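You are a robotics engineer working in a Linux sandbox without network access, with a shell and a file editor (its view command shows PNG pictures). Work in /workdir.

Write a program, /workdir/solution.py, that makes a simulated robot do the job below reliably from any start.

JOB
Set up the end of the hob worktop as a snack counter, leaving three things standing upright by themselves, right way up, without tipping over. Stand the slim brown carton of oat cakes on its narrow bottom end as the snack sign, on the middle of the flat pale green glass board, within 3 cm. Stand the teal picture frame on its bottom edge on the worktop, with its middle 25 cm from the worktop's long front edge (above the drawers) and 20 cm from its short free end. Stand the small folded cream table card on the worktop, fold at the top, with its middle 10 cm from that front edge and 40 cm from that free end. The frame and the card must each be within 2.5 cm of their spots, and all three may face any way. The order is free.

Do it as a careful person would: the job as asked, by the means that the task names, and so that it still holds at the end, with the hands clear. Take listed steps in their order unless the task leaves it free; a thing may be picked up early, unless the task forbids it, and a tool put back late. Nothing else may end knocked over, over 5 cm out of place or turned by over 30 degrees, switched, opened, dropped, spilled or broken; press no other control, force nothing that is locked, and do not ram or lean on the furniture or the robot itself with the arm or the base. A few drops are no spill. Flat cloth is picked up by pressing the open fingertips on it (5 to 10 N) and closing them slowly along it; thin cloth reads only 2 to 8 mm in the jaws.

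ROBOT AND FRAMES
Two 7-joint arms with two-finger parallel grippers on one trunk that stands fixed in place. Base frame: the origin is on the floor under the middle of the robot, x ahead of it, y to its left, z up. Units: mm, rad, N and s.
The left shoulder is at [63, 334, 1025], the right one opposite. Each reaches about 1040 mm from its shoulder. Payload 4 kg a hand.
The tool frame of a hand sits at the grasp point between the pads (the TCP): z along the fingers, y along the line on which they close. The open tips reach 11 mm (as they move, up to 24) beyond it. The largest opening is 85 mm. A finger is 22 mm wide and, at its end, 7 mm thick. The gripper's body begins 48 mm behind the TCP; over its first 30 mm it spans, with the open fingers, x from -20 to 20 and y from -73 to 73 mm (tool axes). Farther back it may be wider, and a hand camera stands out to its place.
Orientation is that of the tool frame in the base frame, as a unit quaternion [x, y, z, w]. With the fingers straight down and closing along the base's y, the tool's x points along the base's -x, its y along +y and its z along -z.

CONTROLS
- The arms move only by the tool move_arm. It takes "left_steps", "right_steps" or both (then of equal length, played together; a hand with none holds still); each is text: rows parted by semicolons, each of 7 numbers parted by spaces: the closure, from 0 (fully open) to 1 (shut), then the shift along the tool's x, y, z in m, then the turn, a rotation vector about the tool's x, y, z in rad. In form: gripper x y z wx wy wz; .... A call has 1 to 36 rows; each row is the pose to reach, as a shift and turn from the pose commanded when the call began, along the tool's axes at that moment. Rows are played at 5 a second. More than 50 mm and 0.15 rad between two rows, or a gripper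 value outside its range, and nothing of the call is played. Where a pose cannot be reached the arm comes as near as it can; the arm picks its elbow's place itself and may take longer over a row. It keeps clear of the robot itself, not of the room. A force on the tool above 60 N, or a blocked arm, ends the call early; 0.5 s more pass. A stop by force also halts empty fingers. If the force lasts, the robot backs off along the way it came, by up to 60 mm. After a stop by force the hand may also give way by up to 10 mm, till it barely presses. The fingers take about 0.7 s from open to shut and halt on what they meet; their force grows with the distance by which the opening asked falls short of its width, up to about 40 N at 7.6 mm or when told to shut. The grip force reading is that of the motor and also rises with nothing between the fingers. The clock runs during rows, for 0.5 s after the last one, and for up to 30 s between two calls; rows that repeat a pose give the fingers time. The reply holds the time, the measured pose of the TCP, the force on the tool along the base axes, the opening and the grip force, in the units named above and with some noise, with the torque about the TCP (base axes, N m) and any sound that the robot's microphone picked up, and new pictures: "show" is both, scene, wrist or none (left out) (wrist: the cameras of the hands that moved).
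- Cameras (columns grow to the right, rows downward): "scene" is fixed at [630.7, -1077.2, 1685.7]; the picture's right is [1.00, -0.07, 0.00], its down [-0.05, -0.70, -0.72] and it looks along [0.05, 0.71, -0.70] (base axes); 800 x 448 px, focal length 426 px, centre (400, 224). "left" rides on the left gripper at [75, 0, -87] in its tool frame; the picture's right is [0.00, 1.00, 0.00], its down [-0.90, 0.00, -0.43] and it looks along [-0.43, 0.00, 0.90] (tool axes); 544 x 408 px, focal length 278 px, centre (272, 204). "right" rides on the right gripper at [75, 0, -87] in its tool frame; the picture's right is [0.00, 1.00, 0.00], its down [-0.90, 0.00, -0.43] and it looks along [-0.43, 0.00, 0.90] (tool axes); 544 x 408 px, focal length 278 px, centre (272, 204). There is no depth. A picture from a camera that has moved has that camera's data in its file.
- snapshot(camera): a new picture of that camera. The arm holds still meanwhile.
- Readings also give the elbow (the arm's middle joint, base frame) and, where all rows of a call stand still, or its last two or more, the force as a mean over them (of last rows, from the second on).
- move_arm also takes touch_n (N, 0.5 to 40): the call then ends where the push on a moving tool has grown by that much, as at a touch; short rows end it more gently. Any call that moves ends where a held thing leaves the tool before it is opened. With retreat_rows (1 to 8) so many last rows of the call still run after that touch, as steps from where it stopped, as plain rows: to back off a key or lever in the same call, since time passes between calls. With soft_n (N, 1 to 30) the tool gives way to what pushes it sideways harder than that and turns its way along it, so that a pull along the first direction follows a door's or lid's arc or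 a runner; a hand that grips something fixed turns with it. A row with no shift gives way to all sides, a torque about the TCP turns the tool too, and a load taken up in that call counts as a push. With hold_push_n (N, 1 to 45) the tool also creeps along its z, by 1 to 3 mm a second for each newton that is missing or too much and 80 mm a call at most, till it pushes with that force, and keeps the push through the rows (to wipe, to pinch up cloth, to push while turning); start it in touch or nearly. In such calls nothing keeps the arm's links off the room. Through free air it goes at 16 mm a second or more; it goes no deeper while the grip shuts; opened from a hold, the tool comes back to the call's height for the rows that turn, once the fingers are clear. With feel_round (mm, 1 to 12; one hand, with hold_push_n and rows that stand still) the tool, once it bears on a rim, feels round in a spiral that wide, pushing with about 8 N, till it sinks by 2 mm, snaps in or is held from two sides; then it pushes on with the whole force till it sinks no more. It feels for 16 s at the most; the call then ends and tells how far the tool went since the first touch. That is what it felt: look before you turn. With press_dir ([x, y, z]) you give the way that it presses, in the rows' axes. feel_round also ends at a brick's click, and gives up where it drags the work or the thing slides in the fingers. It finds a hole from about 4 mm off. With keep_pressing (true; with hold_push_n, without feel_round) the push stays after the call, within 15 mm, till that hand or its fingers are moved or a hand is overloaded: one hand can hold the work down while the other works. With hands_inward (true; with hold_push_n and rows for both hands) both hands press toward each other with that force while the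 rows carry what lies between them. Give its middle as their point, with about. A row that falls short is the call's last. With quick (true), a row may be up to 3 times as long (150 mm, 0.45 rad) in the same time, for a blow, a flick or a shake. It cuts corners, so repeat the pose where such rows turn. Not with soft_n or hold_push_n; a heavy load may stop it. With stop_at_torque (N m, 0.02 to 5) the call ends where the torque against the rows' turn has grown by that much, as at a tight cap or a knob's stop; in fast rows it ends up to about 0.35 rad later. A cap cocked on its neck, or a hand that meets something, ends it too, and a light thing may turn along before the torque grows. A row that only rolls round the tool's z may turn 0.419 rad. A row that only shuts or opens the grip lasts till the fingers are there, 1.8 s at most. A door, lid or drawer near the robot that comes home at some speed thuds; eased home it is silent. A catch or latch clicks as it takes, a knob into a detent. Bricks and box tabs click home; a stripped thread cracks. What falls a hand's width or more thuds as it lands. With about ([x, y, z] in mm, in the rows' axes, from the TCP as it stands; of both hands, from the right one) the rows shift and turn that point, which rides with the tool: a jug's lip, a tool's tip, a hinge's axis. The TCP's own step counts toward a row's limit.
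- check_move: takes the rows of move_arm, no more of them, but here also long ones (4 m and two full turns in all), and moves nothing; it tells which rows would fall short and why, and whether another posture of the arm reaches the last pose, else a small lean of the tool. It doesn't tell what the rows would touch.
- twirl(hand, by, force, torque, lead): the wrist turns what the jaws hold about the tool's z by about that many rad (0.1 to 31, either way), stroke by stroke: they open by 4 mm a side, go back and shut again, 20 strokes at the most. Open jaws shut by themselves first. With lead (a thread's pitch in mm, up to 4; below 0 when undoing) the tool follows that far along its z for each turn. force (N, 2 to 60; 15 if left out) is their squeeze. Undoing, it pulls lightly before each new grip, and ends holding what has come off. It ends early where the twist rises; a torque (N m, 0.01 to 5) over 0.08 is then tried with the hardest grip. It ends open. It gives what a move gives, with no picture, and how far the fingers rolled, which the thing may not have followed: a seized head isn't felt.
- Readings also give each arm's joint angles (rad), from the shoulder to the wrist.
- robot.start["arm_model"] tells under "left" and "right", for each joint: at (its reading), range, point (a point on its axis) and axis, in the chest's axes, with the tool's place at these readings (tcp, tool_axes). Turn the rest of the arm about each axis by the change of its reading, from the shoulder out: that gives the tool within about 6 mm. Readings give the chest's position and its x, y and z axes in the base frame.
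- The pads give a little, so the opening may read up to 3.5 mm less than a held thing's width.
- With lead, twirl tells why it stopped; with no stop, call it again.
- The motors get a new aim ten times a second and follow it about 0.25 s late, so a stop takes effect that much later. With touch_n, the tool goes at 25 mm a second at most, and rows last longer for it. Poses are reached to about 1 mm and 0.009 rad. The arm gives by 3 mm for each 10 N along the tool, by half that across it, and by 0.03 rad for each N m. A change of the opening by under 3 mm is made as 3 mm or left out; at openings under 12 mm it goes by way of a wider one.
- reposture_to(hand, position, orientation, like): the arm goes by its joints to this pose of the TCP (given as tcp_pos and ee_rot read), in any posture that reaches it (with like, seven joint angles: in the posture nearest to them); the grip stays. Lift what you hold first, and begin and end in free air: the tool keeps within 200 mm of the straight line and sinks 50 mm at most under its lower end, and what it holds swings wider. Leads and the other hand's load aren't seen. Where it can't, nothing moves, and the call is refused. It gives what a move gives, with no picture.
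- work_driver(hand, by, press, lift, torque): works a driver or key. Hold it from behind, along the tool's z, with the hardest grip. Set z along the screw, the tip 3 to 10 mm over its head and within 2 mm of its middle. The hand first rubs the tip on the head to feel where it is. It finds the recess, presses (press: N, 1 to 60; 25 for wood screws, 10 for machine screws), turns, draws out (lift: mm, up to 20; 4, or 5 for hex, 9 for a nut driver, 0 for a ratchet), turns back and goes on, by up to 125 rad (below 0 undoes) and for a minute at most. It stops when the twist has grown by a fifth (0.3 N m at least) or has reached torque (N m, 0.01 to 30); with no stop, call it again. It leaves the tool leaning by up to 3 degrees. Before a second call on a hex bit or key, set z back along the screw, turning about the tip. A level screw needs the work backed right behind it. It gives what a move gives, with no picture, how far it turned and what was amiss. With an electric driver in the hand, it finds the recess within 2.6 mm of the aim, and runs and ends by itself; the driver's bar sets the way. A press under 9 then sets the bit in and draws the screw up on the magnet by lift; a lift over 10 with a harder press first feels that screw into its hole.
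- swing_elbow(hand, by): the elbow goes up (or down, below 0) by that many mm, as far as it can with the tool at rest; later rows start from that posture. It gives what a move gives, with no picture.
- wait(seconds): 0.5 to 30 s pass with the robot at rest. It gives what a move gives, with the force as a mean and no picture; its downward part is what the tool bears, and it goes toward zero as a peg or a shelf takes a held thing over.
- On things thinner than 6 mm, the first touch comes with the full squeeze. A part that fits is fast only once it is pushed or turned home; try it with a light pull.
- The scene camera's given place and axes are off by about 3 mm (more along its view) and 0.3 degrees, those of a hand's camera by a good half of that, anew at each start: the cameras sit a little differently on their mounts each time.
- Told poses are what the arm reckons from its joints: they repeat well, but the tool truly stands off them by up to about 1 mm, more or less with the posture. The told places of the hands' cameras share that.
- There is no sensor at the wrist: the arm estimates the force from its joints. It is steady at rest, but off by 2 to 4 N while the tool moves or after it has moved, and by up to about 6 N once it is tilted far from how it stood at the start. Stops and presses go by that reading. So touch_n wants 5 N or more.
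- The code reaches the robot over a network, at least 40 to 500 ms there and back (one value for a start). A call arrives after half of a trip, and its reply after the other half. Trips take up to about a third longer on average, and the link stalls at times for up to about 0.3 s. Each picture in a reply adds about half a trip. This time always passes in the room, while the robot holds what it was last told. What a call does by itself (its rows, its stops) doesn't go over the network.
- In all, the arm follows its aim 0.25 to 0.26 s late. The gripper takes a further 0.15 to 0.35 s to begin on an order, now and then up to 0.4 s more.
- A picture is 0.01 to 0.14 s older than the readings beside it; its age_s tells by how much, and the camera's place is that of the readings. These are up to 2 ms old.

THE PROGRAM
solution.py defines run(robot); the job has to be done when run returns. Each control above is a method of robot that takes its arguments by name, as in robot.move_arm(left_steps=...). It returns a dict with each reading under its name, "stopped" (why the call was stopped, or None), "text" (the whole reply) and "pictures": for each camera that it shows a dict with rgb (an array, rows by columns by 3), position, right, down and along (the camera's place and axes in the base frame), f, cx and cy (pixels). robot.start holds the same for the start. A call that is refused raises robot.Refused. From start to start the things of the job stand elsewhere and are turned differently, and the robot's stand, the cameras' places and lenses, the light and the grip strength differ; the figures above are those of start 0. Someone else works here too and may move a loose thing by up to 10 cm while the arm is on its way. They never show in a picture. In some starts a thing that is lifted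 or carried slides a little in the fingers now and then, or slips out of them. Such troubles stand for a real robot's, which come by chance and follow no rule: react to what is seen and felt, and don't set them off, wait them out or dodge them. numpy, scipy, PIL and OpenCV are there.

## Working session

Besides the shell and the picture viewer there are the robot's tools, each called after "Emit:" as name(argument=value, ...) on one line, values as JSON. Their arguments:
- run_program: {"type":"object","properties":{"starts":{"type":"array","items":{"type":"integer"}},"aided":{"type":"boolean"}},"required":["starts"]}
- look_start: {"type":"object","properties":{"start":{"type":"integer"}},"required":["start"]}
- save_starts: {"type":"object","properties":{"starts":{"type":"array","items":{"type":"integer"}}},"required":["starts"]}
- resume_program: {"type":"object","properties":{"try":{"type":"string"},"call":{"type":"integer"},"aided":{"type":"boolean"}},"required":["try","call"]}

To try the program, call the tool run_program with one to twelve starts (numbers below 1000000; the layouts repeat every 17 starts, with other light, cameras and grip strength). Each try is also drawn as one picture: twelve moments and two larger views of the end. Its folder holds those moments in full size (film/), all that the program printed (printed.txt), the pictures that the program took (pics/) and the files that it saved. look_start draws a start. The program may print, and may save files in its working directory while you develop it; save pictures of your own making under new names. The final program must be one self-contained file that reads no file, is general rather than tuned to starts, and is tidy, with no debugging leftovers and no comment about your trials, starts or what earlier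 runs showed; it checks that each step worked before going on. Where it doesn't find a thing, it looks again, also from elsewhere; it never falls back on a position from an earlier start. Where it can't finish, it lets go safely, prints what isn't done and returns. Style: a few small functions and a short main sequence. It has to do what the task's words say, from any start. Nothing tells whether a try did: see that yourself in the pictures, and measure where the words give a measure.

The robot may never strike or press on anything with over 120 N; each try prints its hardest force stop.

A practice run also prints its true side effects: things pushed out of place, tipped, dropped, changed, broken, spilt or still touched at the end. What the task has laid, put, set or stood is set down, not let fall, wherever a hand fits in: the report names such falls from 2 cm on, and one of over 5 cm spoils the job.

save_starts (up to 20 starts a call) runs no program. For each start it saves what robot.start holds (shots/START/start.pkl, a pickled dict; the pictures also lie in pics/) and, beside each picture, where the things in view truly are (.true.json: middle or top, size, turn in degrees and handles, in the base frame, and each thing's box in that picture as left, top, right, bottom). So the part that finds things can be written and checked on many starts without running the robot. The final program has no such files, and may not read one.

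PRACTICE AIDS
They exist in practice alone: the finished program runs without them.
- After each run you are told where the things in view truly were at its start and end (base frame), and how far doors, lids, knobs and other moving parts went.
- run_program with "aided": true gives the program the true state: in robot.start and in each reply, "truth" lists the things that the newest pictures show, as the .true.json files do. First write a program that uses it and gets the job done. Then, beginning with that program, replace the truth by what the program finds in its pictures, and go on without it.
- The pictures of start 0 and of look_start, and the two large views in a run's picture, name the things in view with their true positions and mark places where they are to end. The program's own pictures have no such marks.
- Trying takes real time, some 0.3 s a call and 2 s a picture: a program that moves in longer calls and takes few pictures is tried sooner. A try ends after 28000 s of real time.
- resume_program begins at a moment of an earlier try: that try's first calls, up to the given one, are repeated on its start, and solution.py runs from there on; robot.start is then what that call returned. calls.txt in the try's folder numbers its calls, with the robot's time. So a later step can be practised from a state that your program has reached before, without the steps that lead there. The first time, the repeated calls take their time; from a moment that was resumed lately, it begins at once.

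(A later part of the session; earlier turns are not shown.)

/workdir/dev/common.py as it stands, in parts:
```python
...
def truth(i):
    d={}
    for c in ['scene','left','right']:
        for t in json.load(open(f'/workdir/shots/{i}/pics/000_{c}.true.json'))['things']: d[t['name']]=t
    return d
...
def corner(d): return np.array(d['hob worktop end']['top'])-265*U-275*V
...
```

Emit:
run_program(starts=[121,138,155,172,189,206,223,240,257,274], aided=true)

```text
start 121: the program ran to its end; ended at 137 s after 74 calls; force stops 0; side effects: oat cakes box broken; picture: runs/007_start121/film.png
truly, at the start (base frame, mm): oat cakes box middle [739.0, -149.0, 995.0], turned -135.0 degrees; glass worktop saver middle [937.0, -392.0, 912.0], turned -135.0 degrees; photo frame middle [570.0, -15.0, 1000.0], turned -135.0 degrees; hob worktop end top [601.0, 85.0, 910.0], turned -45.0 degrees; table card middle [364.0, 22.0, 933.0], turned -135.0 degrees
truly, at the end (base frame, mm): oat cakes box middle [938.0, -392.0, 1000.0], turned -170.0 degrees; glass worktop saver middle [937.0, -392.0, 912.0], turned -135.0 degrees; photo frame middle [537.0, 113.0, 1000.0], turned -135.0 degrees; hob worktop end top [601.0, 85.0, 910.0], turned -45.0 degrees; table card middle [573.0, -133.0, 933.0], turned -135.0 degrees
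truly, parts that move: kettle switch turns from 0 (shut) to 14 (open) degrees: 0 at the start, 0 to 0 on the way, 0 at the end

start 138: the program ran to its end; ended at 135 s after 76 calls; force stops 0; side effects: oat cakes box broken; picture: runs/007_start138/film.png
truly, at the start (base frame, mm): oat cakes box middle [739.0, -149.0, 995.0], turned -135.0 degrees; glass worktop saver middle [937.0, -392.0, 912.0], turned -135.0 degrees; photo frame middle [570.0, -15.0, 1000.0], turned -135.0 degrees; hob worktop end top [601.0, 85.0, 910.0], turned -45.0 degrees; table card middle [364.0, 22.0, 933.0], turned -135.0 degrees
truly, at the end (base frame, mm): oat cakes box middle [939.0, -391.0, 1000.0], turned -170.0 degrees; glass worktop saver middle [937.0, -392.0, 912.0], turned -135.0 degrees; photo frame middle [535.0, 116.0, 1000.0], turned -135.0 degrees; hob worktop end top [601.0, 85.0, 910.0], turned -45.0 degrees; table card middle [572.0, -134.0, 933.0], turned -135.0 degrees
truly, parts that move: kettle switch turns from 0 (shut) to 14 (open) degrees: 0 at the start, 0 to 0 on the way, 0 at the end; end unit top drawer slides from 0 (shut) to 492 (open) mm: 0 at the start, 0 to 0 on the way, 0 at the end

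start 155: the program ran to its end; ended at 156 s after 80 calls; force stops 0; side effects: none; picture: runs/007_start155/film.png
truly, at the start (base frame, mm): oat cakes box middle [739.0, -149.0, 995.0], turned -135.0 degrees; glass worktop saver middle [937.0, -392.0, 912.0], turned -135.0 degrees; photo frame middle [570.0, -15.0, 1000.0], turned -135.0 degrees; hob worktop end top [601.0, 85.0, 910.0], turned -45.0 degrees; table card middle [364.0, 22.0, 933.0], turned -135.0 degrees
truly, at the end (base frame, mm): oat cakes box middle [938.0, -393.0, 1000.0], turned -171.0 degrees; glass worktop saver middle [937.0, -392.0, 912.0], turned -135.0 degrees; photo frame middle [538.0, 114.0, 1000.0], turned -135.0 degrees; hob worktop end top [601.0, 85.0, 910.0], turned -45.0 degrees; table card middle [573.0, -134.0, 933.0], turned -134.0 degrees

start 172: the program ran to its end; ended at 171 s after 76 calls; force stops 0; side effects: oat cakes box broken; picture: runs/007_start172/film.png
truly, at the start (base frame, mm): oat cakes box middle [739.0, -149.0, 995.0], turned -135.0 degrees; glass worktop saver middle [937.0, -392.0, 912.0], turned -135.0 degrees; photo frame middle [570.0, -15.0, 1000.0], turned -135.0 degrees; hob worktop end top [601.0, 85.0, 910.0], turned -45.0 degrees; table card middle [364.0, 22.0, 933.0], turned -135.0 degrees
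truly, at the end (base frame, mm): oat cakes box middle [934.0, -393.0, 1000.0], turned -170.0 degrees; glass worktop saver middle [937.0, -392.0, 912.0], turned -135.0 degrees; photo frame middle [538.0, 113.0, 1000.0], turned -135.0 degrees; hob worktop end top [601.0, 85.0, 910.0], turned -45.0 degrees; table card middle [573.0, -134.0, 933.0], turned -135.0 degrees
truly, parts that move: milk frother start button slides from 0 (shut) to 4 (open) mm: -0 at the start, -0 to -0 on the way, -0 at the end; kettle switch turns from 0 (shut) to 14 (open) degrees: 0 at the start, 0 to 0 on the way, 0 at the end; end unit top drawer slides from 0 (shut) to 492 (open) mm: 0 at the start, 0 to 0 on the way, 0 at the end

start 189: the program ran to its end; ended at 136 s after 78 calls; force stops 0; side effects: oat cakes box broken; picture: runs/007_start189/film.png
truly, at the start (base frame, mm): oat cakes box middle [739.0, -149.0, 995.0], turned -135.0 degrees; glass worktop saver middle [937.0, -392.0, 912.0], turned -135.0 degrees; photo frame middle [570.0, -15.0, 1000.0], turned -135.0 degrees; hob worktop end top [601.0, 85.0, 910.0], turned -45.0 degrees; table card middle [364.0, 22.0, 933.0], turned -135.0 degrees
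truly, at the end (base frame, mm): oat cakes box middle [940.0, -395.0, 1000.0], turned -170.0 degrees; glass worktop saver middle [937.0, -392.0, 912.0], turned -135.0 degrees; photo frame middle [538.0, 113.0, 1000.0], turned -135.0 degrees; hob worktop end top [601.0, 85.0, 910.0], turned -45.0 degrees; table card middle [574.0, -136.0, 933.0], turned -134.0 degrees
truly, parts that move: milk frother start button slides from 0 (shut) to 4 (open) mm: -0 at the start, -0 to -0 on the way, -0 at the end; kettle switch turns from 0 (shut) to 14 (open) degrees: 0 at the start, 0 to 0 on the way, 0 at the end; end unit top drawer slides from 0 (shut) to 492 (open) mm: 0 at the start, 0 to 0 on the way, 0 at the end

start 206: the program ran to its end; ended at 135 s after 72 calls; force stops 0; side effects: oat cakes box broken; picture: runs/007_start206/film.png
truly, at the start (base frame, mm): oat cakes box middle [739.0, -149.0, 995.0], turned -135.0 degrees; glass worktop saver middle [937.0, -392.0, 912.0], turned -135.0 degrees; photo frame middle [570.0, -15.0, 1000.0], turned -135.0 degrees; hob worktop end top [601.0, 85.0, 910.0], turned -45.0 degrees; table card middle [364.0, 22.0, 933.0], turned -135.0 degrees
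truly, at the end (base frame, mm): oat cakes box middle [935.0, -393.0, 1000.0], turned -169.0 degrees; glass worktop saver middle [937.0, -392.0, 912.0], turned -135.0 degrees; photo frame middle [538.0, 113.0, 1000.0], turned -135.0 degrees; hob worktop end top [601.0, 85.0, 910.0], turned -45.0 degrees; table card middle [573.0, -135.0, 933.0], turned -135.0 degrees

start 223: the program ran to its end; ended at 147 s after 78 calls; force stops 0; side effects: oat cakes box broken; picture: runs/007_start223/film.png
truly, at the start (base frame, mm): oat cakes box middle [739.0, -149.0, 995.0], turned -135.0 degrees; glass worktop saver middle [937.0, -392.0, 912.0], turned -135.0 degrees; photo frame middle [570.0, -15.0, 1000.0], turned -135.0 degrees; hob worktop end top [601.0, 85.0, 910.0], turned -45.0 degrees; table card middle [364.0, 22.0, 933.0], turned -135.0 degrees
truly, at the end (base frame, mm): oat cakes box middle [938.0, -393.0, 1000.0], turned -170.0 degrees; glass worktop saver middle [937.0, -392.0, 912.0], turned -135.0 degrees; photo frame middle [536.0, 115.0, 1000.0], turned -135.0 degrees; hob worktop end top [601.0, 85.0, 910.0], turned -45.0 degrees; table card middle [572.0, -134.0, 933.0], turned -135.0 degrees
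truly, parts that move: kettle switch turns from 0 (shut) to 14 (open) degrees: 0 at the start, 0 to 0 on the way, 0 at the end; end unit top drawer slides from 0 (shut) to 492 (open) mm: 0 at the start, 0 to 0 on the way, 0 at the end

start 240: the program ran to its end; ended at 125 s after 73 calls; force stops 0; side effects: table card was let fall 2 cm into its place; picture: runs/007_start240/film.png
truly, at the start (base frame, mm): oat cakes box middle [739.0, -149.0, 995.0], turned -135.0 degrees; glass worktop saver middle [937.0, -392.0, 912.0], turned -135.0 degrees; photo frame middle [570.0, -15.0, 1000.0], turned -135.0 degrees; hob worktop end top [601.0, 85.0, 910.0], turned -45.0 degrees; table card middle [364.0, 22.0, 933.0], turned -135.0 degrees
truly, at the end (base frame, mm): oat cakes box middle [938.0, -393.0, 1000.0], turned -170.0 degrees; glass worktop saver middle [937.0, -392.0, 912.0], turned -135.0 degrees; photo frame middle [537.0, 113.0, 1000.0], turned -135.0 degrees; hob worktop end top [601.0, 85.0, 910.0], turned -45.0 degrees; table card middle [563.0, -126.0, 933.0], turned -137.0 degrees
truly, parts that move: kettle switch turns from 0 (shut) to 14 (open) degrees: 0 at the start, 0 to 0 on the way, 0 at the end; end unit top drawer slides from 0 (shut) to 492 (open) mm: 0 at the start, 0 to 0 on the way, 0 at the end

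start 257: the program ran to its end; ended at 139 s after 76 calls; force stops 0; side effects: oat cakes box broken; picture: runs/007_start257/film.png
truly, at the start (base frame, mm): oat cakes box middle [739.0, -149.0, 995.0], turned -135.0 degrees; glass worktop saver middle [937.0, -392.0, 912.0], turned -135.0 degrees; photo frame middle [570.0, -15.0, 1000.0], turned -135.0 degrees; hob worktop end top [601.0, 85.0, 910.0], turned -45.0 degrees; table card middle [364.0, 22.0, 933.0], turned -135.0 degrees
truly, at the end (base frame, mm): oat cakes box middle [939.0, -392.0, 1000.0], turned -170.0 degrees; glass worktop saver middle [937.0, -392.0, 912.0], turned -135.0 degrees; photo frame middle [538.0, 113.0, 1000.0], turned -135.0 degrees; hob worktop end top [601.0, 85.0, 910.0], turned -45.0 degrees; table card middle [572.0, -135.0, 933.0], turned -135.0 degrees
truly, parts that move: kettle switch turns from 0 (shut) to 14 (open) degrees: 0 at the start, 0 to 0 on the way, 0 at the end; end unit top drawer slides from 0 (shut) to 492 (open) mm: 0 at the start, 0 to 0 on the way, 0 at the end

start 274: the program ran to its end; ended at 143 s after 76 calls; force stops 0; side effects: oat cakes box broken; picture: runs/007_start274/film.png
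truly, at the start (base frame, mm): oat cakes box middle [739.0, -149.0, 995.0], turned -135.0 degrees; glass worktop saver middle [937.0, -392.0, 912.0], turned -135.0 degrees; photo frame middle [570.0, -15.0, 1000.0], turned -135.0 degrees; hob worktop end top [601.0, 85.0, 910.0], turned -45.0 degrees; table card middle [364.0, 22.0, 933.0], turned -135.0 degrees
truly, at the end (base frame, mm): oat cakes box middle [935.0, -393.0, 1000.0], turned -170.0 degrees; glass worktop saver middle [937.0, -392.0, 912.0], turned -135.0 degrees; photo frame middle [539.0, 114.0, 1000.0], turned -135.0 degrees; hob worktop end top [601.0, 85.0, 910.0], turned -45.0 degrees; table card middle [573.0, -134.0, 933.0], turned -134.0 degrees
truly, parts that move: kettle switch turns from 0 (shut) to 14 (open) degrees: 0 at the start, 0 to 0 on the way, 0 at the end; end unit top drawer slides from 0 (shut) to 492 (open) mm: 0 at the start, 0 to 0 on the way, 0 at the end
```

```bash
cd /workdir/runs; cat > ../dev/slides.py <<'E'
import sys,glob,re
for d in sorted(glob.glob(f'/workdir/runs/{sys.argv[1]}*')):
    print(d.split('/')[-1],end='')
    for l in open(d+'/log.txt'):
        if l.startswith('=='): print('\n ',l[3:8],end=' ');continue
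        if l.startswith('MOVED'): print('<'+l.strip()[6:]+'>',end=' ');continue
        m=re.match(r'(\w+) ?([\d.]*) +t=\S+ z=(\S+) Fz=(\S+) w=(\S+) gf=(\S+) d=\[ *(\S+) +(\S+) +(\S+)\] yaw=(\S+) tilt=(\d+) foot=(\S+)(.*)',l)
        if not m: continue
        tag,a,z,Fz,w,gf,dx,dy,dz,yaw,tilt,foot,rest=m.groups()
        if tag=='grip': z0=int(dz);print(f'gf{gf}',end=' ')
        elif tag=='ramp': print(f'r{float(gf):.0f}'+('!' if float(w)<45 else ''),end=' ')
        elif tag in('lift','carry','down'): print(f'{z0-int(dz)}'+(f'/{tilt}' if int(tilt)>1 else '')+(f' LEFT(w{w} gf{gf} foot{foot})' if 'left the tool' in rest or 'held thing' in rest else ''),end=' ')
        elif tag=='back' and int(tilt)>1: print('TIPPED',end=' ')
    print()
E
python3 ../dev/slides.py 007
```

```text
007_start121
  oat c gf17.5 1 1 1 1 0 1 1 1 1 r20 r18 r20 r20 r25! 
  photo gf22.0 0 0 0 1 0 
  table gf7.6 0 1 1 1 0 1 1 1 
007_start138
  oat c gf11.7 1 0 0 1 0 0 0 1 0 r14 r15 r19 r20 r21 r22! 
  photo gf17.1 18/2 25 25 26 26 
  table gf10.1 1 0 1 0 0 0 1 1 
007_start155
  oat c gf9.9 0 0 -1 0 0 -1 -1 -1 -1 r12 r14 r14 r18 r23 r19 r23 r24 
  photo gf18.9 0 -1 0 -1 0 
  table gf7.1 0 0 0 1 1 0 -1 0 
007_start172
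  oat c gf15.0 0 0 0 0 4/2 4/2 4/2 4/2 4/2 r18 r22 r20 r22 r22 r28! 
  photo gf38.5 0 0 0 0 0 
  table gf4.2 0 0 0 0 0 0 0 -1 
007_start189
  oat c gf15.9 -1 0 -1 -1 -1 0 -1 0 0 r17 r20 r22 r23 r23 r25 r26! 
  photo gf30.8 -1 0 0 0 0 
  table gf8.2 -1 -1 -1 0 -1 -1 -1 -1 
007_start206
  oat c gf19.8 0 5 5/2 6 5/2 6 6/2 6 5 r24 r20 r23 r20! 
  photo gf25.5 1 1 0 1 1 
  table gf7.6 0 0 2 2 3 2 3 2 
007_start223
  oat c gf17.2 0 -1 0 0 0 0 0 0 0 r18 r22 r24 r25 r21 r28 r30! 
  photo gf22.8 24 25 24 25/2 25 
  table gf6.4 1 1 1 1 1 0 0 0 
007_start240
  oat c gf15.4 0 1 1 0 0 1 0 0 1 r17 r19 r19 r21! 
  photo gf28.1 0 0 1 0 0 
  table gf6.9 0 0 0 0 0 0 24 LEFT(w12.8 gf0.1 foot0.0) 
007_start257
  oat c gf13.2 0 0 0 1 1 1 1 1 1 r14 r15 r16 r17 r18 r19! 
  photo gf24.6 0 0 0 1 1 
  table gf9.0 0 0 0 1 1 1 1 1 
007_start274
  oat c gf14.4 0 0 0 0 0 4/2 4/2 4/2 4 r19 r17 r19 r24 r23 r26! 
  photo gf24.3 0 1 0 0 1 
  table gf7.4 0 0 0 0 0 0 1 1 
```

```bash
cd /workdir
mkdir -p src; cat > src/a_geo.py <<'E'
"""Set up the snack counter: stand the carton, the picture frame and the table card on their spots.

Poses are 4x4 matrices in the base frame (mm). A thing's own frame lies under its middle, with x
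along its width and z up. The worktop's frame lies at its free front corner, with x along the front
edge and y toward the wall.
"""
import functools
import itertools
from collections import namedtuple

import cv2
import numpy as np
from scipy.spatial.transform import Rotation

TOP = 910.0                      # height of the worktop above the floor
inv = np.linalg.inv
norm = np.linalg.norm


class Trouble(Exception):
    """A step did not work; the hands are to let go and the scene is to be looked at again."""


# ---------------------------------------------------------------- geometry

def rigid(rotvec=(0, 0, 0), position=(0, 0, 0)):
    pose = np.eye(4)
    pose[:3, :3] = Rotation.from_rotvec(rotvec).as_matrix()
    pose[:3, 3] = position
    return pose


def shift(x=0.0, y=0.0, z=0.0):
    return rigid(position=(x, y, z))


def turn(axis, degrees):
    return rigid(np.eye(3)["xyz".index(axis)] * np.radians(degrees))


def rotvec(pose):
    return Rotation.from_matrix(pose[:3, :3]).as_rotvec()


def apply(pose, points):
    """Points carried by a pose, or by each of a stack of poses."""
    return points @ np.swapaxes(pose[..., :3, :3], -1, -2) + pose[..., None, :3, 3]


def apart(a, b):
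    """Distance (mm) and angle (degrees) between two poses."""
    return norm(a[:3, 3] - b[:3, 3]), np.degrees(norm(rotvec(inv(a) @ b)))


def between(a, b, mm, degrees):
    """Poses on the straight way from a to b, without a, at most so far apart."""
    distance, angle = apart(a, b)
    count = int(max(distance / mm, angle / degrees)) + 1
    step = inv(a) @ b
    return [a @ rigid(rotvec(step) * k / count, step[:3, 3] * k / count) for k in range(1, count + 1)]


def dots(a, b, spacing):
    """Evenly spread points on a line, without its ends."""
    count = max(2, round(norm(b - a) / spacing))
    return a + np.outer((np.arange(count) + 0.5) / count, b - a)


class Prism:
    """A convex solid: a counter-clockwise outline in y and z, drawn out along x."""

    def __init__(self, width, outline):
        n = len(outline)
        self.corners = np.array([(x, y, z) for x in (-width / 2, width / 2) for y, z in outline], float)
        self.faces = [[i, (i + 1) % n, (i + 1) % n + n, i + n] for i in range(n)]
        self.faces += [list(range(n))[::-1], list(range(n, 2 * n))]
        a, b, c = self.corners[[face[:3] for face in self.faces]].transpose(1, 0, 2)
        self.normals = np.cross(b - a, c - b)
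        self.normals /= norm(self.normals, axis=1, keepdims=True)
        self.offsets = (self.normals * a).sum(1)
        self.edges = [(*sorted(set(f) & set(g)), i, j)
                      for (i, f), (j, g) in itertools.combinations(enumerate(self.faces), 2)
                      if len(set(f) & set(g)) == 2]

    def distance(self, points):
        """A lower bound of each point's distance; below zero inside."""
        return (points @ self.normals.T - self.offsets).max(-1)


def block(width, depth, height):
    return Prism(width, [(-depth / 2, 0), (depth / 2, 0), (depth / 2, height), (-depth / 2, height)])
E
cat > src/b_things.py <<'E'


# ---------------------------------------------------------------- the things

FINGERS_DOWN = turn("x", 180)    # with the hand's camera on the +x side


class Thing:
    """Shape of a thing and how to handle it.

    holds:   (tilt of the fingers toward x, TCP along x, TCP height), the best first
    lean:    (degrees, y at the foot) of the plane between the pads
    opening: of the fingers on the way in and out
    squeeze: (opening to ask for first, least and most grip force)
    lift:    height of its foot while it is carried
    """

    def __init__(self, name, parts, holds=(), lean=(0, 0), opening=0, squeeze=None, lift=0):
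        self.name, self.parts = name, parts
        self.opening, self.squeeze, self.lift = opening, squeeze, lift
        plane = shift(y=lean[1]) @ turn("x", lean[0])
        self.holds = [plane @ turn("z", side) @ shift(along, 0, height) @ turn("y", -tilt) @ FINGERS_DOWN
                      for tilt, along, height in holds for side in (0, 180)]
        self.height = max(part.corners[:, 2].max() for part in parts)
        self.shell = np.vstack([np.vstack([p.corners] + [dots(*p.corners[[a, b]], 18) for a, b, *_ in p.edges])
                                for p in parts])

    def distance(self, pose, points):
        local = apply(inv(pose), points)
        return np.min([part.distance(local) for part in self.parts], axis=0)


CARTON = Thing("oat cake carton", [block(90, 50, 170)],
               holds=[(70, -31, 130), (45, -30, 155), (15, 0, 153)],
               opening=72, squeeze=(46, 9, 16), lift=22)
FRAME = Thing("picture frame", [Prism(125, [(21.7, 0), (36, 2.3), (7.8, 180), (-6.5, 177.7)]),
                                Prism(40, [(-36, 0), (21.7, 0), (5, 105)])],
              holds=[(30, -3, 160), (15, 0, 159), (45, -15, 165)], lean=(9, 28.8),
              opening=34, squeeze=(7, 12, 45), lift=18)
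CARD = Thing("table card", [Prism(70, [(-20.5, 0), (20.5, 0), (0, 45)])],
             holds=[(10, 0, 48), (25, 0, 48.5), (40, -6, 47.5)],
             opening=40, squeeze=(14, 2, 11), lift=18)
BOARD = Thing("glass board", [block(360, 280, 5)])
RACK = Thing("kettle rack", [block(480, 280, 460)])
RACK_PLACE = shift(850, 465)     # on the worktop
JOB = (CARTON, FRAME, CARD)
SPOTS = {FRAME: (200, 250), CARD: (400, 100)}    # from the free end, from the front edge


def goal_of(thing, scene):
    """The point on which the thing's middle has to stand."""
    if thing is CARTON:
        return scene[BOARD][:3, 3] + (0, 0, BOARD.height)
    return (scene["worktop"] @ shift(*SPOTS[thing]))[:3, 3]


def miss(thing, scene):
    return norm((scene[thing][:3, 3] - goal_of(thing, scene))[:2])
E
cat > src/d_plan.py <<'E'


# ---------------------------------------------------------------- planning

SHOULDER = {"right": np.array([60, -330, 1025]), "left": np.array([60, 330, 1025])}
WRIST = 309                      # from the TCP back to the wrist
STAND_OFF = 75                   # from a hold back along the fingers
HOVER = TOP + 285                # the TCP's height in passing over the things
ROOMY, TIGHT = 15, 3             # clearance that is plenty, and the least that will do

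Move = namedtuple("Move", "thing hand hold route room")


@functools.cache
def hand_shape(opening):
    """Balls (centres in the tool frame, radii) that cover a hand with its camera."""
    pad = opening / 2
    finger = [(19, pad + 4, 4), (11, pad + 4, 4), (3, pad + 5, 5), (-6, pad + 6, 6), (-15, pad + 8, 8),
              (-25, pad + 15, 11), (-38, (pad + 75) / 2, 11), (-52, 58 + pad / 10, 11), (-70, 62, 11)]
    balls = [(x, side * y, z, r) for z, y, r in finger for x in (-7, 0, 7) for side in (-1, 1)]
    balls += [(0, y, -69, 21) for y in (-35, 0, 35)] + [(0, 0, -z, 47) for z in range(115, 330, 25)]
    balls += [(75, 0, -97, 32), (-45, 0, -115, 28), (55, -25, -170, 30), (55, 25, -170, 30)]
    balls = np.array(balls, float)
    return balls[:, :3], balls[:, 3]


def room(scene, thing, poses, points, radii=0):
    """For each pose, the clearance between the points that it carries and all that stands about."""
    placed = apply(np.array(poses), points)
    others = [(t, scene[t]) for t in JOB if t is not thing and t in scene]
    others.append((RACK, scene["worktop"] @ RACK_PLACE))
    return np.min([(t.distance(pose, placed) - radii).min(-1) for t, pose in others], axis=0)


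def within_reach(hand, tools):
    """A rough test: the wrist within the arm's span and the camera's side not toward the shoulder."""
    tools = np.array(tools)
    out = tools[:, :3, 3] - SHOULDER[hand]
    span = norm(out - WRIST * tools[:, :3, 2], axis=1)
    ahead = np.cross((0, 0, 1), tools[:, :3, 1])
    return np.all((span > 330) & (span < 705) & ((ahead * out).sum(1) > -0.25 * norm(out, axis=1)))


def way_in(tool):
    """The poses above, before and at a hold."""
    before = tool @ shift(z=-STAND_OFF)
    return [shift(z=HOVER - before[2, 3]) @ before, before, tool]


def room_to_enter(scene, thing, hand, tool):
    """Clearance of the open hand on its way in to a hold or out of it."""
    above, before, _ = way_in(tool)
    if not within_reach(hand, [above, before, tool]):
        return -np.inf
    tools = between(above, before, 25, 5) + between(before, tool, 10, 5)
    return room(scene, thing, tools, *hand_shape(thing.opening)).min()


def best_route(scene, thing, hand, hold, end):
    """The clearance and the corner poses of a low way to the end pose, round whatever stands between."""
    start = scene[thing]
    a, b = shift(z=thing.lift) @ start, shift(z=thing.lift + start[2, 3] - end[2, 3]) @ end
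    centres, radii = hand_shape(thing.opening)
    points = np.vstack([thing.shell, apply(hold, centres)])
    radii = np.r_[np.zeros(len(thing.shell)), radii]
    grid = apply(scene["worktop"], np.array([(x, y, a[2, 3] - TOP) for x in range(80, 760, 45)
                                             for y in range(75, 320, 40)]))
    detour = norm(grid - a[:3, 3], axis=1) + norm(grid - b[:3, 3], axis=1) - norm((a - b)[:3, 3])
    routes = [[a, b]] + [[a, rigid(rotvec(facing), grid[k]), b]
                         for k in np.argsort(detour) if detour[k] < 320 for facing in (a, b)]
    best = (-np.inf, None)
    for route in routes:
        if within_reach(hand, [pose @ hold for pose in route]):
            poses = np.array([a] + [p for leg in itertools.pairwise(route) for p in between(*leg, 15, 6)])
            clear = room(scene, thing, poses, points, radii)
            # Where it stood close to something, all that counts is that it gets away from there.
            near_start = np.maximum(0, 1 - norm(poses[:, :3, 3] - a[:3, 3], axis=1) / 40)
            clear = (clear + near_start * max(0, ROOMY - max(clear[0], TIGHT))).min()
            if clear > best[0] + 1:
                best = (clear, route + [end])
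            if clear >= ROOMY:
                break
    return best


def plan_move(scene, thing, target, barred=(), turns=(0, -20, 20, -35, 35, -60, 60, -90, 90)):
    """The roomiest way to bring a thing to a point, turned as little as need be; None if there is none."""
    best, needed = None, TIGHT
    for hand, (k, hold) in itertools.product(SHOULDER, enumerate(thing.holds)):
        pick = room_to_enter(scene, thing, hand, scene[thing] @ hold)
        for degrees in turns:
            if pick < needed or (thing, hand, k, degrees) in barred:
                continue
            end = rigid(rotvec(scene[thing]), target) @ turn("z", degrees)
            place = min(room_to_enter(scene, thing, hand, end @ hold), room(scene, thing, [end], thing.shell)[0])
            if place < needed:
                continue
            carry, route = best_route(scene, thing, hand, hold, end)
            clear = min(pick, place, carry, ROOMY)
            if clear >= needed:
                best, needed = (Move(thing, hand, hold, route, clear), (thing, hand, k, degrees)), clear + 3
    return best
E
cat > dev/tplan.py <<'E'
import sys,time
from common import *
exec(''.join(open(f'/workdir/src/{n}.py').read() for n in ['a_geo','b_things','d_plan']))
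NAMES={CARTON:'oat cakes box',FRAME:'photo frame',CARD:'table card',BOARD:'glass worktop saver'}
def tpose(t): return shift(*t['centre'][:2],t['foot_top_z'][0])@turn('z',t['yaw']+(90 if 'glass' in t['name'] else 180))
def tscene(d):
    s={k:tpose(d[n]) for k,n in NAMES.items()};s['worktop']=shift(*corner(d))@turn('z',-45);return s
if __name__=='__main__':
  for i in range(17):
    s=tscene(truth(i));t0=time.time();out=[]
    for t in JOB:
        m=plan_move(s,t,goal_of(t,s));out.append(m and (m[1][1:],round(m[0].room),len(m[0].route)))
    print(i,out,round(time.time()-t0,1))
E
cd dev; python3 tplan.py
```

```text
0 [(('right', 0, -20), 15, 3), (('right', 0, 0), 15, 3), None] 1.4
1 [(('right', 0, 0), 15, 3), (('right', 0, 0), 12, 4), None] 1.1
2 [(('right', 0, -20), 15, 3), (('right', 0, 0), 15, 3), (('left', 4, -35), 8, 4)] 3.5
3 [(('right', 0, -20), 13, 4), (('right', 0, 0), 15, 3), None] 2.1
4 [(('right', 0, -20), 15, 3), (('right', 0, 0), 15, 3), (('right', 2, 0), 6, 3)] 0.2
5 [(('right', 0, -20), 15, 3), (('right', 0, 0), 15, 3), (('right', 2, -35), 15, 3)] 0.6
6 [(('right', 0, -20), 15, 3), (('right', 0, 0), 15, 3), None] 0.2
7 [(('right', 0, -20), 15, 3), (('right', 0, 0), 15, 4), None] 0.2
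8 [(('right', 0, -20), 15, 3), (('right', 0, 0), 15, 3), None] 0.2
9 [(('right', 0, -20), 15, 3), (('right', 0, 0), 15, 3), None] 0.2
10 [(('right', 0, -20), 15, 3), (('right', 0, 0), 15, 4), None] 0.5
11 [(('right', 0, -20), 15, 3), (('right', 0, 0), 15, 4), (('right', 0, 0), 4, 3)] 0.6
12 [(('right', 0, -20), 15, 3), (('right', 4, 0), 13, 3), None] 0.1
13 [(('right', 0, -20), 6, 3), None, (('right', 4, -20), 11, 3)] 0.7
14 [(('right', 0, -20), 15, 3), (('right', 0, 0), 15, 3), (('right', 4, 20), 4, 3)] 0.4
15 [(('right', 0, -20), 15, 3), (('right', 0, 0), 15, 4), (('right', 0, -20), 15, 3)] 2.1
16 [(('right', 0, -20), 15, 3), (('right', 0, 0), 15, 4), None] 2.0
```

```bash
cd /workdir; python3 - <<'E'
s=open('src/d_plan.py').read()
s=s.replace('''STAND_OFF = 75                   # from a hold back along the fingers''','''STAND_OFF = 85                   # from a hold to where the fingers are clear above the thing''')
s=s.replace('''Move = namedtuple("Move", "thing hand hold route room")''','''Move = namedtuple("Move", "thing hand hold route room key")''')
s=s.replace('''    before = tool @ shift(z=-STAND_OFF)
''','''    upward = tool[2, :3] * (1, 0, 1)
    out = upward / norm(upward) - (0, 0, 1)
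    before = tool @ shift(*STAND_OFF * out / norm(out))
''')
s=s.replace('''    """The poses above, before and at a hold."""''','''    """The poses above, before and at a hold; the last leg slants down in the plane between the pads."""''')
s=s[:s.index('def plan_move')]+'''def plan_move(scene, thing, target, barred, turns=(0, -20, 20, -35, 35, -60, 60, -90, 90)):
    """The roomiest way to bring a thing to a point, turned as little as need be; None if there is none."""
    best, needed = None, TIGHT
    for hand, (k, hold) in itertools.product(SHOULDER, enumerate(thing.holds)):
        pick = min(ROOMY, room_to_enter(scene, thing, hand, scene[thing] @ hold))
        for degrees in turns:
            key = (thing, hand, k, degrees)
            if pick < needed or key in barred:
                continue
            end = rigid(rotvec(scene[thing]), target) @ turn("z", degrees)
            place = min(room_to_enter(scene, thing, hand, end @ hold), room(scene, thing, [end], thing.shell)[0])
            if place >= needed:
                carry, route = best_route(scene, thing, hand, hold, end)
                if carry >= needed:
                    best = Move(thing, hand, hold, route, min(pick, place, carry), key)
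                    needed = best.room + 3
    return best


def plan_order(scene, todo, barred):
    """The first move of the roomiest order, and the least clearance in all of that order."""
    best = (None, -np.inf if todo else ROOMY)
    for thing in todo:
        move = plan_move(scene, thing, goal_of(thing, scene), barred)
        if move:
            _, later = plan_order({**scene, thing: move.route[-1]}, [t for t in todo if t is not thing], barred)
            clear = min(move.room, max(later, 0))
            if clear > best[1] + 1:
                best = (move, clear)
            if clear > ROOMY - 3:
                break
    return best


def plan_aside(scene, todo, barred):
    """A move to a free place, or a turn on the spot, after which one of the things can go to its goal."""
    grid = apply(scene["worktop"], np.array([(x, y, 0) for x in range(90, 620, 100) for y in (90, 190, 290)]))
    for thing in [t for t in (CARD, FRAME, CARTON) if t in scene]:
        alone = {key: pose for key, pose in scene.items() if key is not thing}
        helped = [t for t in todo if t is thing or plan_move(alone, t, goal_of(t, scene), barred)]
        here = scene[thing][:3, 3]
        for target in sorted([here, *grid], key=lambda p: norm(p - here)) if helped else ():
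            for degrees in (0, -45, 45, -90, 90):
                after = {**scene, thing: rigid(rotvec(scene[thing]), target) @ turn("z", degrees)}
                move = plan_move(scene, thing, target, barred, [degrees])
                if move and any(plan_move(after, t, goal_of(t, scene), barred) for t in helped):
                    return move
    return None
'''
open('src/d_plan.py','w').write(s)
E
cat > src/e_act.py <<'E'


# ---------------------------------------------------------------- the arms

POSTURE = [-0.2, 0.6, -0.8, 1.5, 0.3, 0.8, 0.0]      # elbow up and out, far from the joints' ends
LOOKOUTS = {                                         # on the worktop: (x, y, z, heading, tilt), joint angles
    "right": ((500, -120, 320, 90, 52), [-1.4, 0.6, -1.5, 1.6, 0.0, 1.1, 0.6]),
    "left": ((-130, 200, 340, 5, 55), [0.7, -0.6, 0.5, 1.9, 0.0, 1.2, 0.5]),
}


class Arm:
    """One arm, moved to poses in the base frame."""

    def __init__(self, robot, name):
        self.robot, self.name = robot, name
        self.opening = 85.0
        self.read(robot.start)

    def read(self, reply):
        get = lambda key: reply[f"{self.name}_{key}"]
        self.pose = rigid(Rotation.from_quat(get("ee_rot")).as_rotvec(), get("tcp_pos"))
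        self.width, self.grip = get("grip_width"), get("gripper_force")
        self.stopped = reply["stopped"]

    def steps(self, poses):
        relative = [inv(self.pose) @ pose for pose in poses]
        rows = [[1 - self.opening / 85, *step[:3, 3] / 1000, *rotvec(step)] for step in relative]
        return {f"{self.name}_steps": "; ".join(" ".join(f"{x:.5f}" for x in row) for row in rows)}

    def play(self, poses, **options):
        self.read(self.robot.move_arm(**self.steps(poses), **options))

    def go(self, target, speed=150, **options):
        """Go straight to a pose at about so many mm a second, unless something stops the arm."""
        poses = between(self.pose, target, speed / 5, speed / 25)
        for first in range(0, len(poses), 35):
            self.play(poses[first:first + 35], **options)
            if self.stopped:
                break

    def reach(self, target, speed=150, **options):
        self.go(target, speed, **options)
        if self.stopped or apart(self.pose, target)[0] > 8:
            raise Trouble(f"the {self.name} hand did not get through: {self.stopped or 'out of reach'}")

    def swing(self, target, like=POSTURE):
        """Go by the joints, high above the things."""
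        self.read(self.robot.reposture_to(hand=self.name, position=target[:3, 3].tolist(), like=like,
                                          orientation=Rotation.from_matrix(target[:3, :3]).as_quat().tolist()))

    def can_follow(self, poses):
        return "fall short" not in self.robot.check_move(**self.steps(poses))["text"]

    def fingers(self, opening):
        self.opening = float(np.clip(opening, 0, 85))
        self.play([self.pose])

    def rise(self):
        if self.pose[2, 3] < HOVER - 5:
            self.go(shift(z=HOVER - self.pose[2, 3]) @ self.pose)

    def look(self):
        return View(self.robot.snapshot(camera=self.name)["pictures"][self.name], self.pose, self.width)

    def look_out(self, worktop, aside=0):
        """Go to this arm's lookout, or so far to one side of it, and take a picture."""
        (x, y, z, heading, tilt), like = LOOKOUTS[self.name]
        pose = worktop @ shift(x, y, z) @ turn("z", heading) @ shift(y=aside) @ turn("y", -tilt) @ FINGERS_DOWN
        if apart(self.pose, pose)[0] > 5:
            self.rise()
            self.swing(pose, like)
        if self.opening < 85:
            self.fingers(85)
        return self.look()


# ---------------------------------------------------------------- handling

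def approach(arm, move, scene):
    """Bring the open fingers round the thing in short steps, looking each time whether it is still there."""
    thing = move.thing
    for left in (1, 0.75, 0.5, 0.25, 0):
        _, before, tool = way_in(scene[thing] @ move.hold)
        target = shift(*(before - tool)[:3, 3] * left) @ tool
        arm.reach(target, **({} if left == 1 else {"speed": 50, "touch_n": 9}))
        seen = follow(thing, [arm.look()], scene[thing], scene)
        if seen is None or apart(seen, scene[thing])[0] > 10:
            raise Trouble(f"the {thing.name} is no longer where it was")
        if left > 0.3:
            scene[thing] = seen


def grip(arm, thing):
    """Close the fingers until they squeeze firmly enough, but no more than the thing bears."""
    opening, least, most = thing.squeeze
    for _ in range(4):
        arm.fingers(opening)
        if least <= arm.grip <= most or arm.grip < 1 and arm.width < thing.squeeze[0] - 2:
            break
        width = arm.width
        opening += np.clip(((arm.grip - (least + most) / 2) / 5), -1.5, 1.5)
        arm.fingers(width + 5)
    else:
        arm.fingers(opening)
    if arm.grip < least / 2:
        raise Trouble(f"the fingers did not get hold of the {thing.name}")


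def carry(arm, move, scene):
    """Lift the thing a little and take it along its route, watching whether it slides in the fingers.

    Returns the tool's pose in the thing's frame, and whether the route's end was reached.
    """
    thing = move.thing
    first = hold = inv(scene[thing]) @ arm.pose
    seen = follow(thing, [arm.look()], scene[thing], {}, HELD)
    if seen is None:
        return hold, False
    bias = inv(seen) @ scene[thing]      # of the camera: it takes what is seen to what is there
    start = shift(z=thing.lift) @ scene[thing]
    corners = [start, *move.route[1:-1]]
    for pose in [start] + [p for leg in itertools.pairwise(corners) for p in between(*leg, 28, 8)]:
        arm.go(pose @ hold, speed=50)
        if arm.stopped or arm.grip < 1 or apart(arm.pose, pose @ hold)[0] > 8:
            return hold, False
        seen = follow(thing, [arm.look()], arm.pose @ inv(bias @ hold), {}, HELD)
        if seen is None:
            return hold, False
        now = inv(seen @ bias) @ arm.pose
        if apart(now, hold)[0] > 2 or apart(now, hold)[1] > 1.5:
            hold = now
        if apart(hold, first)[0] > 9 or apart(hold, first)[1] > 8:
            return hold, False
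    return hold, True


def set_down(arm, thing, target):
    """Lower the held thing until it stands; the card is too light to be felt, so it goes by height alone."""
    if thing is CARD:
        arm.go(target, speed=25, touch_n=8)
        return
    arm.go(shift(z=-4) @ target, speed=15, touch_n=5)
    if arm.stopped and arm.pose[2, 3] > target[2, 3] + 2:
        arm.go(shift(z=max(-6, target[2, 3] - 2 - arm.pose[2, 3])) @ arm.pose, speed=10, touch_n=5)


def withdraw(arm, thing):
    """Let go, and leave the way the hand came in."""
    if arm.opening < thing.opening:
        arm.fingers(thing.opening)
    if arm.pose[2, 3] < TOP + thing.height + 40:
        arm.go(way_in(arm.pose)[1], speed=80)
    arm.rise()


def carry_out(arm, move, scene, barred):
    thing = move.thing
    way = way_in(scene[thing] @ move.hold)
    arm.swing(way[0])
    if not arm.can_follow(way[1:] + [pose @ move.hold for pose in move.route] + way_in(move.route[-1] @ move.hold)[::-1]):
        barred.add(move.key)
        raise Trouble(f"the arm cannot follow that way with the {thing.name}")
    try:
        arm.fingers(thing.opening)
        if follow(thing, [arm.look()], scene[thing], scene) is None:
            raise Trouble(f"the {thing.name} is no longer where it was")
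        approach(arm, move, scene)
        grip(arm, thing)
        hold, arrived = carry(arm, move, scene)
        here = arm.pose @ inv(hold)
        scene[thing] = move.route[-1] if arrived else standing(here, scene)
        if arm.grip >= 1:
            set_down(arm, thing, scene[thing] @ hold)
        if not arrived:
            raise Trouble(f"the {thing.name} slid in the fingers")
    finally:
        withdraw(arm, thing)


def standing(pose, scene):
    """The upright pose under a pose: on the board if its middle is over that, else on the worktop."""
    x, y = pose[:2, 3]
    over_board = BOARD.distance(scene[BOARD], np.array([[x, y, TOP + 1]]))[0] < 0
    return shift(x, y, TOP + BOARD.height * over_board) @ rigid((0, 0, np.arctan2(pose[1, 0], pose[0, 0])))


# ---------------------------------------------------------------- the job

def find_worktop(arm):
    """Look down on the worktop's corner, from several places if need be."""
    for x, y in ((380, 80), (400, 180), (340, 0), (470, 100)):
        arm.rise()
        arm.go(shift(x, y, HOVER) @ turn("y", 180))
        worktop = worktop_in(arm.look())
        if worktop is not None:
            return worktop
    raise Trouble("the worktop's corner was not found")


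def survey(robot, arms, scene):
    """Find the things afresh; look from other places for any that is not seen."""
    missing = [BOARD, *JOB]
    for aside in (0, 130, -130):
        views = [arm.look_out(scene["worktop"], aside) for arm in arms.values()]
        views.append(View(robot.snapshot(camera="scene")["pictures"]["scene"]))
        for thing in (FRAME, CARTON, BOARD, CARD):
            if thing in missing:
                pose = locate(thing, views, scene)
                scene.pop(thing, None)
                if pose is not None:
                    scene[thing] = pose
                    missing.remove(thing)
        if not missing:
            break


def unfinished(scene):
    return [t for t in JOB if t not in scene or t is CARTON and BOARD not in scene or miss(t, scene) > 10]


def run(robot):
    arms = {name: Arm(robot, name) for name in SHOULDER}
    scene, barred = {"worktop": find_worktop(arms["left"])}, set()
    for _ in range(14):
        survey(robot, arms, scene)
        todo = [t for t in unfinished(scene) if t in scene]
        move = todo and (plan_order(scene, todo, barred)[0] or plan_aside(scene, todo, barred))
        if not move:
            break
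        try:
            carry_out(arms[move.hand], move, scene, barred)
        except Trouble as trouble:
            print(trouble)
    print("not done:", [t.name for t in unfinished(scene)])
E
cat > dev/stub_see.py <<'E'

HELD='held'
class View:
    def __init__(self,picture,tool=None,width=None): self.picture,self.tool,self.width=picture,tool,width
def worktop_in(view): return T_worktop()
def locate(thing,views,scene): return T_pose(thing)
def follow(thing,views,guess,scene,freedom=None):
    p=T_pose(thing,guess if freedom=='held' else None)
    if p is None or apart(p,guess)[0]>15: return None
    return p
E
cat > dev/tail.py <<'E'

# ---- development wrapper: records every call, view and truth
import pickle as _pk, time as _tm, builtins as _b
_N={CARTON:'oat cakes box',FRAME:'photo frame',CARD:'table card',BOARD:'glass worktop saver'}
_T={};_LOG=[];_PH=['start']
def T_worktop():
    return shift(*_T['hob worktop end']['top'])@turn('z',-45)@shift(-265,-275)
def T_pose(thing,held=None):
    t=_T.get(_N[thing])
    if t is None or (t['tilt']>12): return None
    return shift(*t['centre'][:2],t['centre'][2]-thing.height/2 if held is not None else t['foot_top_z'][0])@turn('z',t['yaw']+(90 if thing is BOARD else 180))
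def _note(*a): _b.print(*a,file=_F,flush=True)
class _Spy:
    def __init__(s,r):
        s.r=r;s.start=r.start;s.Refused=r.Refused;s.n=0;s.t=0
        _T.update({t['name']:t for t in r.start.get('truth',[])})
    def __getattr__(s,name):
        def call(**kw):
            r=getattr(s.r,name)(**kw);s.n+=1;s.t=r.get('time',s.t)
            now={t['name']:t for t in r.get('truth',[])}
            for k,t in now.items():
                o=_T.get(k)
                if o and 'centre' in t and (norm(np.subtract(t['centre'],o['centre']))>3 or abs(t['tilt']-o['tilt'])>2) and not (_PH[0] in('carry','set_down','grip') and k==_PH[1]):
                    _note('  CHANGED',k,np.subtract(t['centre'],o['centre']),'yaw',t['yaw'],'tilt',t['tilt'],'in',_PH,'call',s.n)
            _T.update(now)
            if r['stopped'] and _PH[0]!='set_down': _note('  STOP',s.n,_PH,r['stopped'][:110])
            if name=='check_move' and 'short' in r['text']: _note('  CHECK',r['text'][:200])
            snd=[v for k,v in r.items() if 'sound' in k]
            if snd: _note('  SOUND',s.n,snd)
            if name!='snapshot' and name!='check_move': s.last=r
            for cam,p in r['pictures'].items():
                L=getattr(s,'last',s.start);hand={h:(L[h+'_tcp_pos'],L[h+'_ee_rot'],L[h+'_grip_width']) for h in('left','right')}
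                _LOG.append(dict(call=s.n,cam=cam,phase=list(_PH),hands=hand,truth=dict(_T),picture={**p,'rgb':cv2.imencode('.png',p['rgb'])[1]}))
            return r
        return call
def _phase(name,thing=None,show=None):
    f=globals()[name]
    def g(*a,**k):
        old=list(_PH);_PH[:]=[name,_N[thing(a)] if thing else None]
        try:
            r=f(*a,**k)
            if show: _note(f'{_SPY.n} t={_SPY.t:.0f} {name}',_PH[1] or '',*show(a,r))
            return r
        finally: _PH[:]=old
    globals()[name]=g
def _err(t,scene):
    if t not in scene: return 'none'
    p=T_pose(t)
    return '?' if p is None else '%.1f'%apart(p,scene[t])[0]
def _tt(t):
    x=_T.get(_N[t]);return x and (x['tilt'],x['foot_top_z'][0]-910)
_phase('find_worktop',None,lambda a,r:[r[:3,3].round(1),np.degrees(rotvec(r)[2]).round(2)])
_phase('survey',None,lambda a,r:[f'{t.name[-5:]} {a[2][t][:2,3].round() if t in a[2] else None} e={_err(t,a[2])}' for t in(*JOB,BOARD)])
_phase('approach',lambda a:a[1].thing,lambda a,r:[a[1].key[1:],'room',round(a[1].room),'legs',len(a[1].route)-2,'e',_err(a[1].thing,a[2])])
_phase('grip',lambda a:a[1],lambda a,r:[round(a[0].opening,1),a[0].width,a[0].grip])
_phase('carry',lambda a:a[1].thing,lambda a,r:[r[1],np.round(apart(r[0],a[1].hold),1),a[0].grip,_tt(a[1].thing)])
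_phase('set_down',lambda a:a[1],lambda a,r:[round(a[0].pose[2,3]-a[2][2,3],1),_tt(a[1])])
_phase('withdraw',lambda a:a[1])
_phase('carry_out',lambda a:a[1].thing)
_run=run
def print(*a): _note('>>',*a);_b.print(*a)
def run(robot):
    global _F,_SPY
    _F=open('log.txt','w');_SPY=_Spy(robot)
    try: _run(_SPY)
    finally: _pk.dump(_LOG,open('views.pkl','wb'))
E
cat > dev/build.sh <<'E'
cd /workdir
case $1 in
 aided) cat src/a_geo.py src/b_things.py dev/stub_see.py src/d_plan.py src/e_act.py dev/tail.py > solution.py;;
 dev) cat src/[a-e]_*.py dev/tail.py > solution.py;;
 final) cat src/[a-e]_*.py > solution.py;;
esac
python3 -c "import solution"
E
sh dev/build.sh aided; cd dev; python3 - <<'E'
from tplan import *
for i in range(17):
    s=tscene(truth(i));t0=time.time();todo=list(JOB);out=[]
    while todo:
        m=plan_order(s,todo,set())[0]
        s[m.thing]=m.route[-1];todo.remove(m.thing);out.append((m.thing.name[-5:],*m.key[1:],round(m.room),len(m.route)-2))
    print(i,*out,round(time.time()-t0,1))
E
```

```text
0 ('arton', 'right', 0, -20, 15, 1) ('frame', 'right', 0, 0, 15, 1) (' card', 'right', 2, 0, 13, 2) 0.9
1 ('arton', 'right', 0, 0, 13, 1) ('frame', 'right', 0, 0, 15, 2) (' card', 'right', 0, 0, 15, 1) 0.4
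2 ('arton', 'right', 0, -20, 15, 1) ('frame', 'right', 0, 0, 15, 1) (' card', 'right', 0, 0, 15, 1) 0.1
3 ('arton', 'right', 0, -20, 13, 2) ('frame', 'right', 0, 0, 15, 1) (' card', 'right', 0, 0, 15, 1) 0.4
4 ('arton', 'right', 0, -20, 15, 1) ('frame', 'right', 0, 0, 15, 1) (' card', 'right', 2, 0, 15, 1) 0.1
5 ('arton', 'right', 0, -20, 15, 1) ('frame', 'right', 0, 0, 15, 1) (' card', 'right', 0, 0, 13, 2) 1.0
6 ('arton', 'right', 0, -20, 15, 1) ('frame', 'right', 0, 0, 15, 1) (' card', 'right', 0, 0, 13, 2) 1.0
7 ('arton', 'right', 0, -20, 15, 1) ('frame', 'right', 0, 0, 15, 2) (' card', 'right', 0, 0, 15, 1) 0.1
8 ('arton', 'right', 0, -20, 15, 1) ('frame', 'right', 0, 0, 15, 1) (' card', 'right', 0, 0, 15, 1) 0.1
9 ('arton', 'right', 0, -35, 15, 1) ('frame', 'right', 0, 0, 15, 1) (' card', 'right', 0, 0, 15, 2) 0.1
10 ('arton', 'right', 0, -20, 15, 1) ('frame', 'right', 0, 0, 15, 2) (' card', 'right', 0, 0, 15, 1) 0.1
11 ('arton', 'right', 0, -20, 15, 1) ('frame', 'right', 0, 0, 15, 2) (' card', 'right', 0, 0, 15, 1) 0.1
12 ('arton', 'right', 0, -20, 15, 1) ('frame', 'right', 0, 0, 15, 1) (' card', 'right', 2, 0, 15, 2) 0.9
13 ('arton', 'right', 0, -20, 6, 1) ('frame', 'right', 0, 0, 15, 2) (' card', 'right', 0, 0, 15, 1) 1.3
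14 ('arton', 'right', 0, -20, 15, 1) ('frame', 'right', 4, 0, 15, 1) (' card', 'right', 2, 0, 15, 1) 0.1
15 ('arton', 'right', 0, -20, 15, 1) ('frame', 'right', 0, 0, 15, 2) (' card', 'right', 2, 0, 15, 1) 0.4
16 ('arton', 'right', 0, -20, 15, 1) ('frame', 'right', 0, 0, 15, 2) (' card', 'right', 2, 0, 14, 1) 0.1
```

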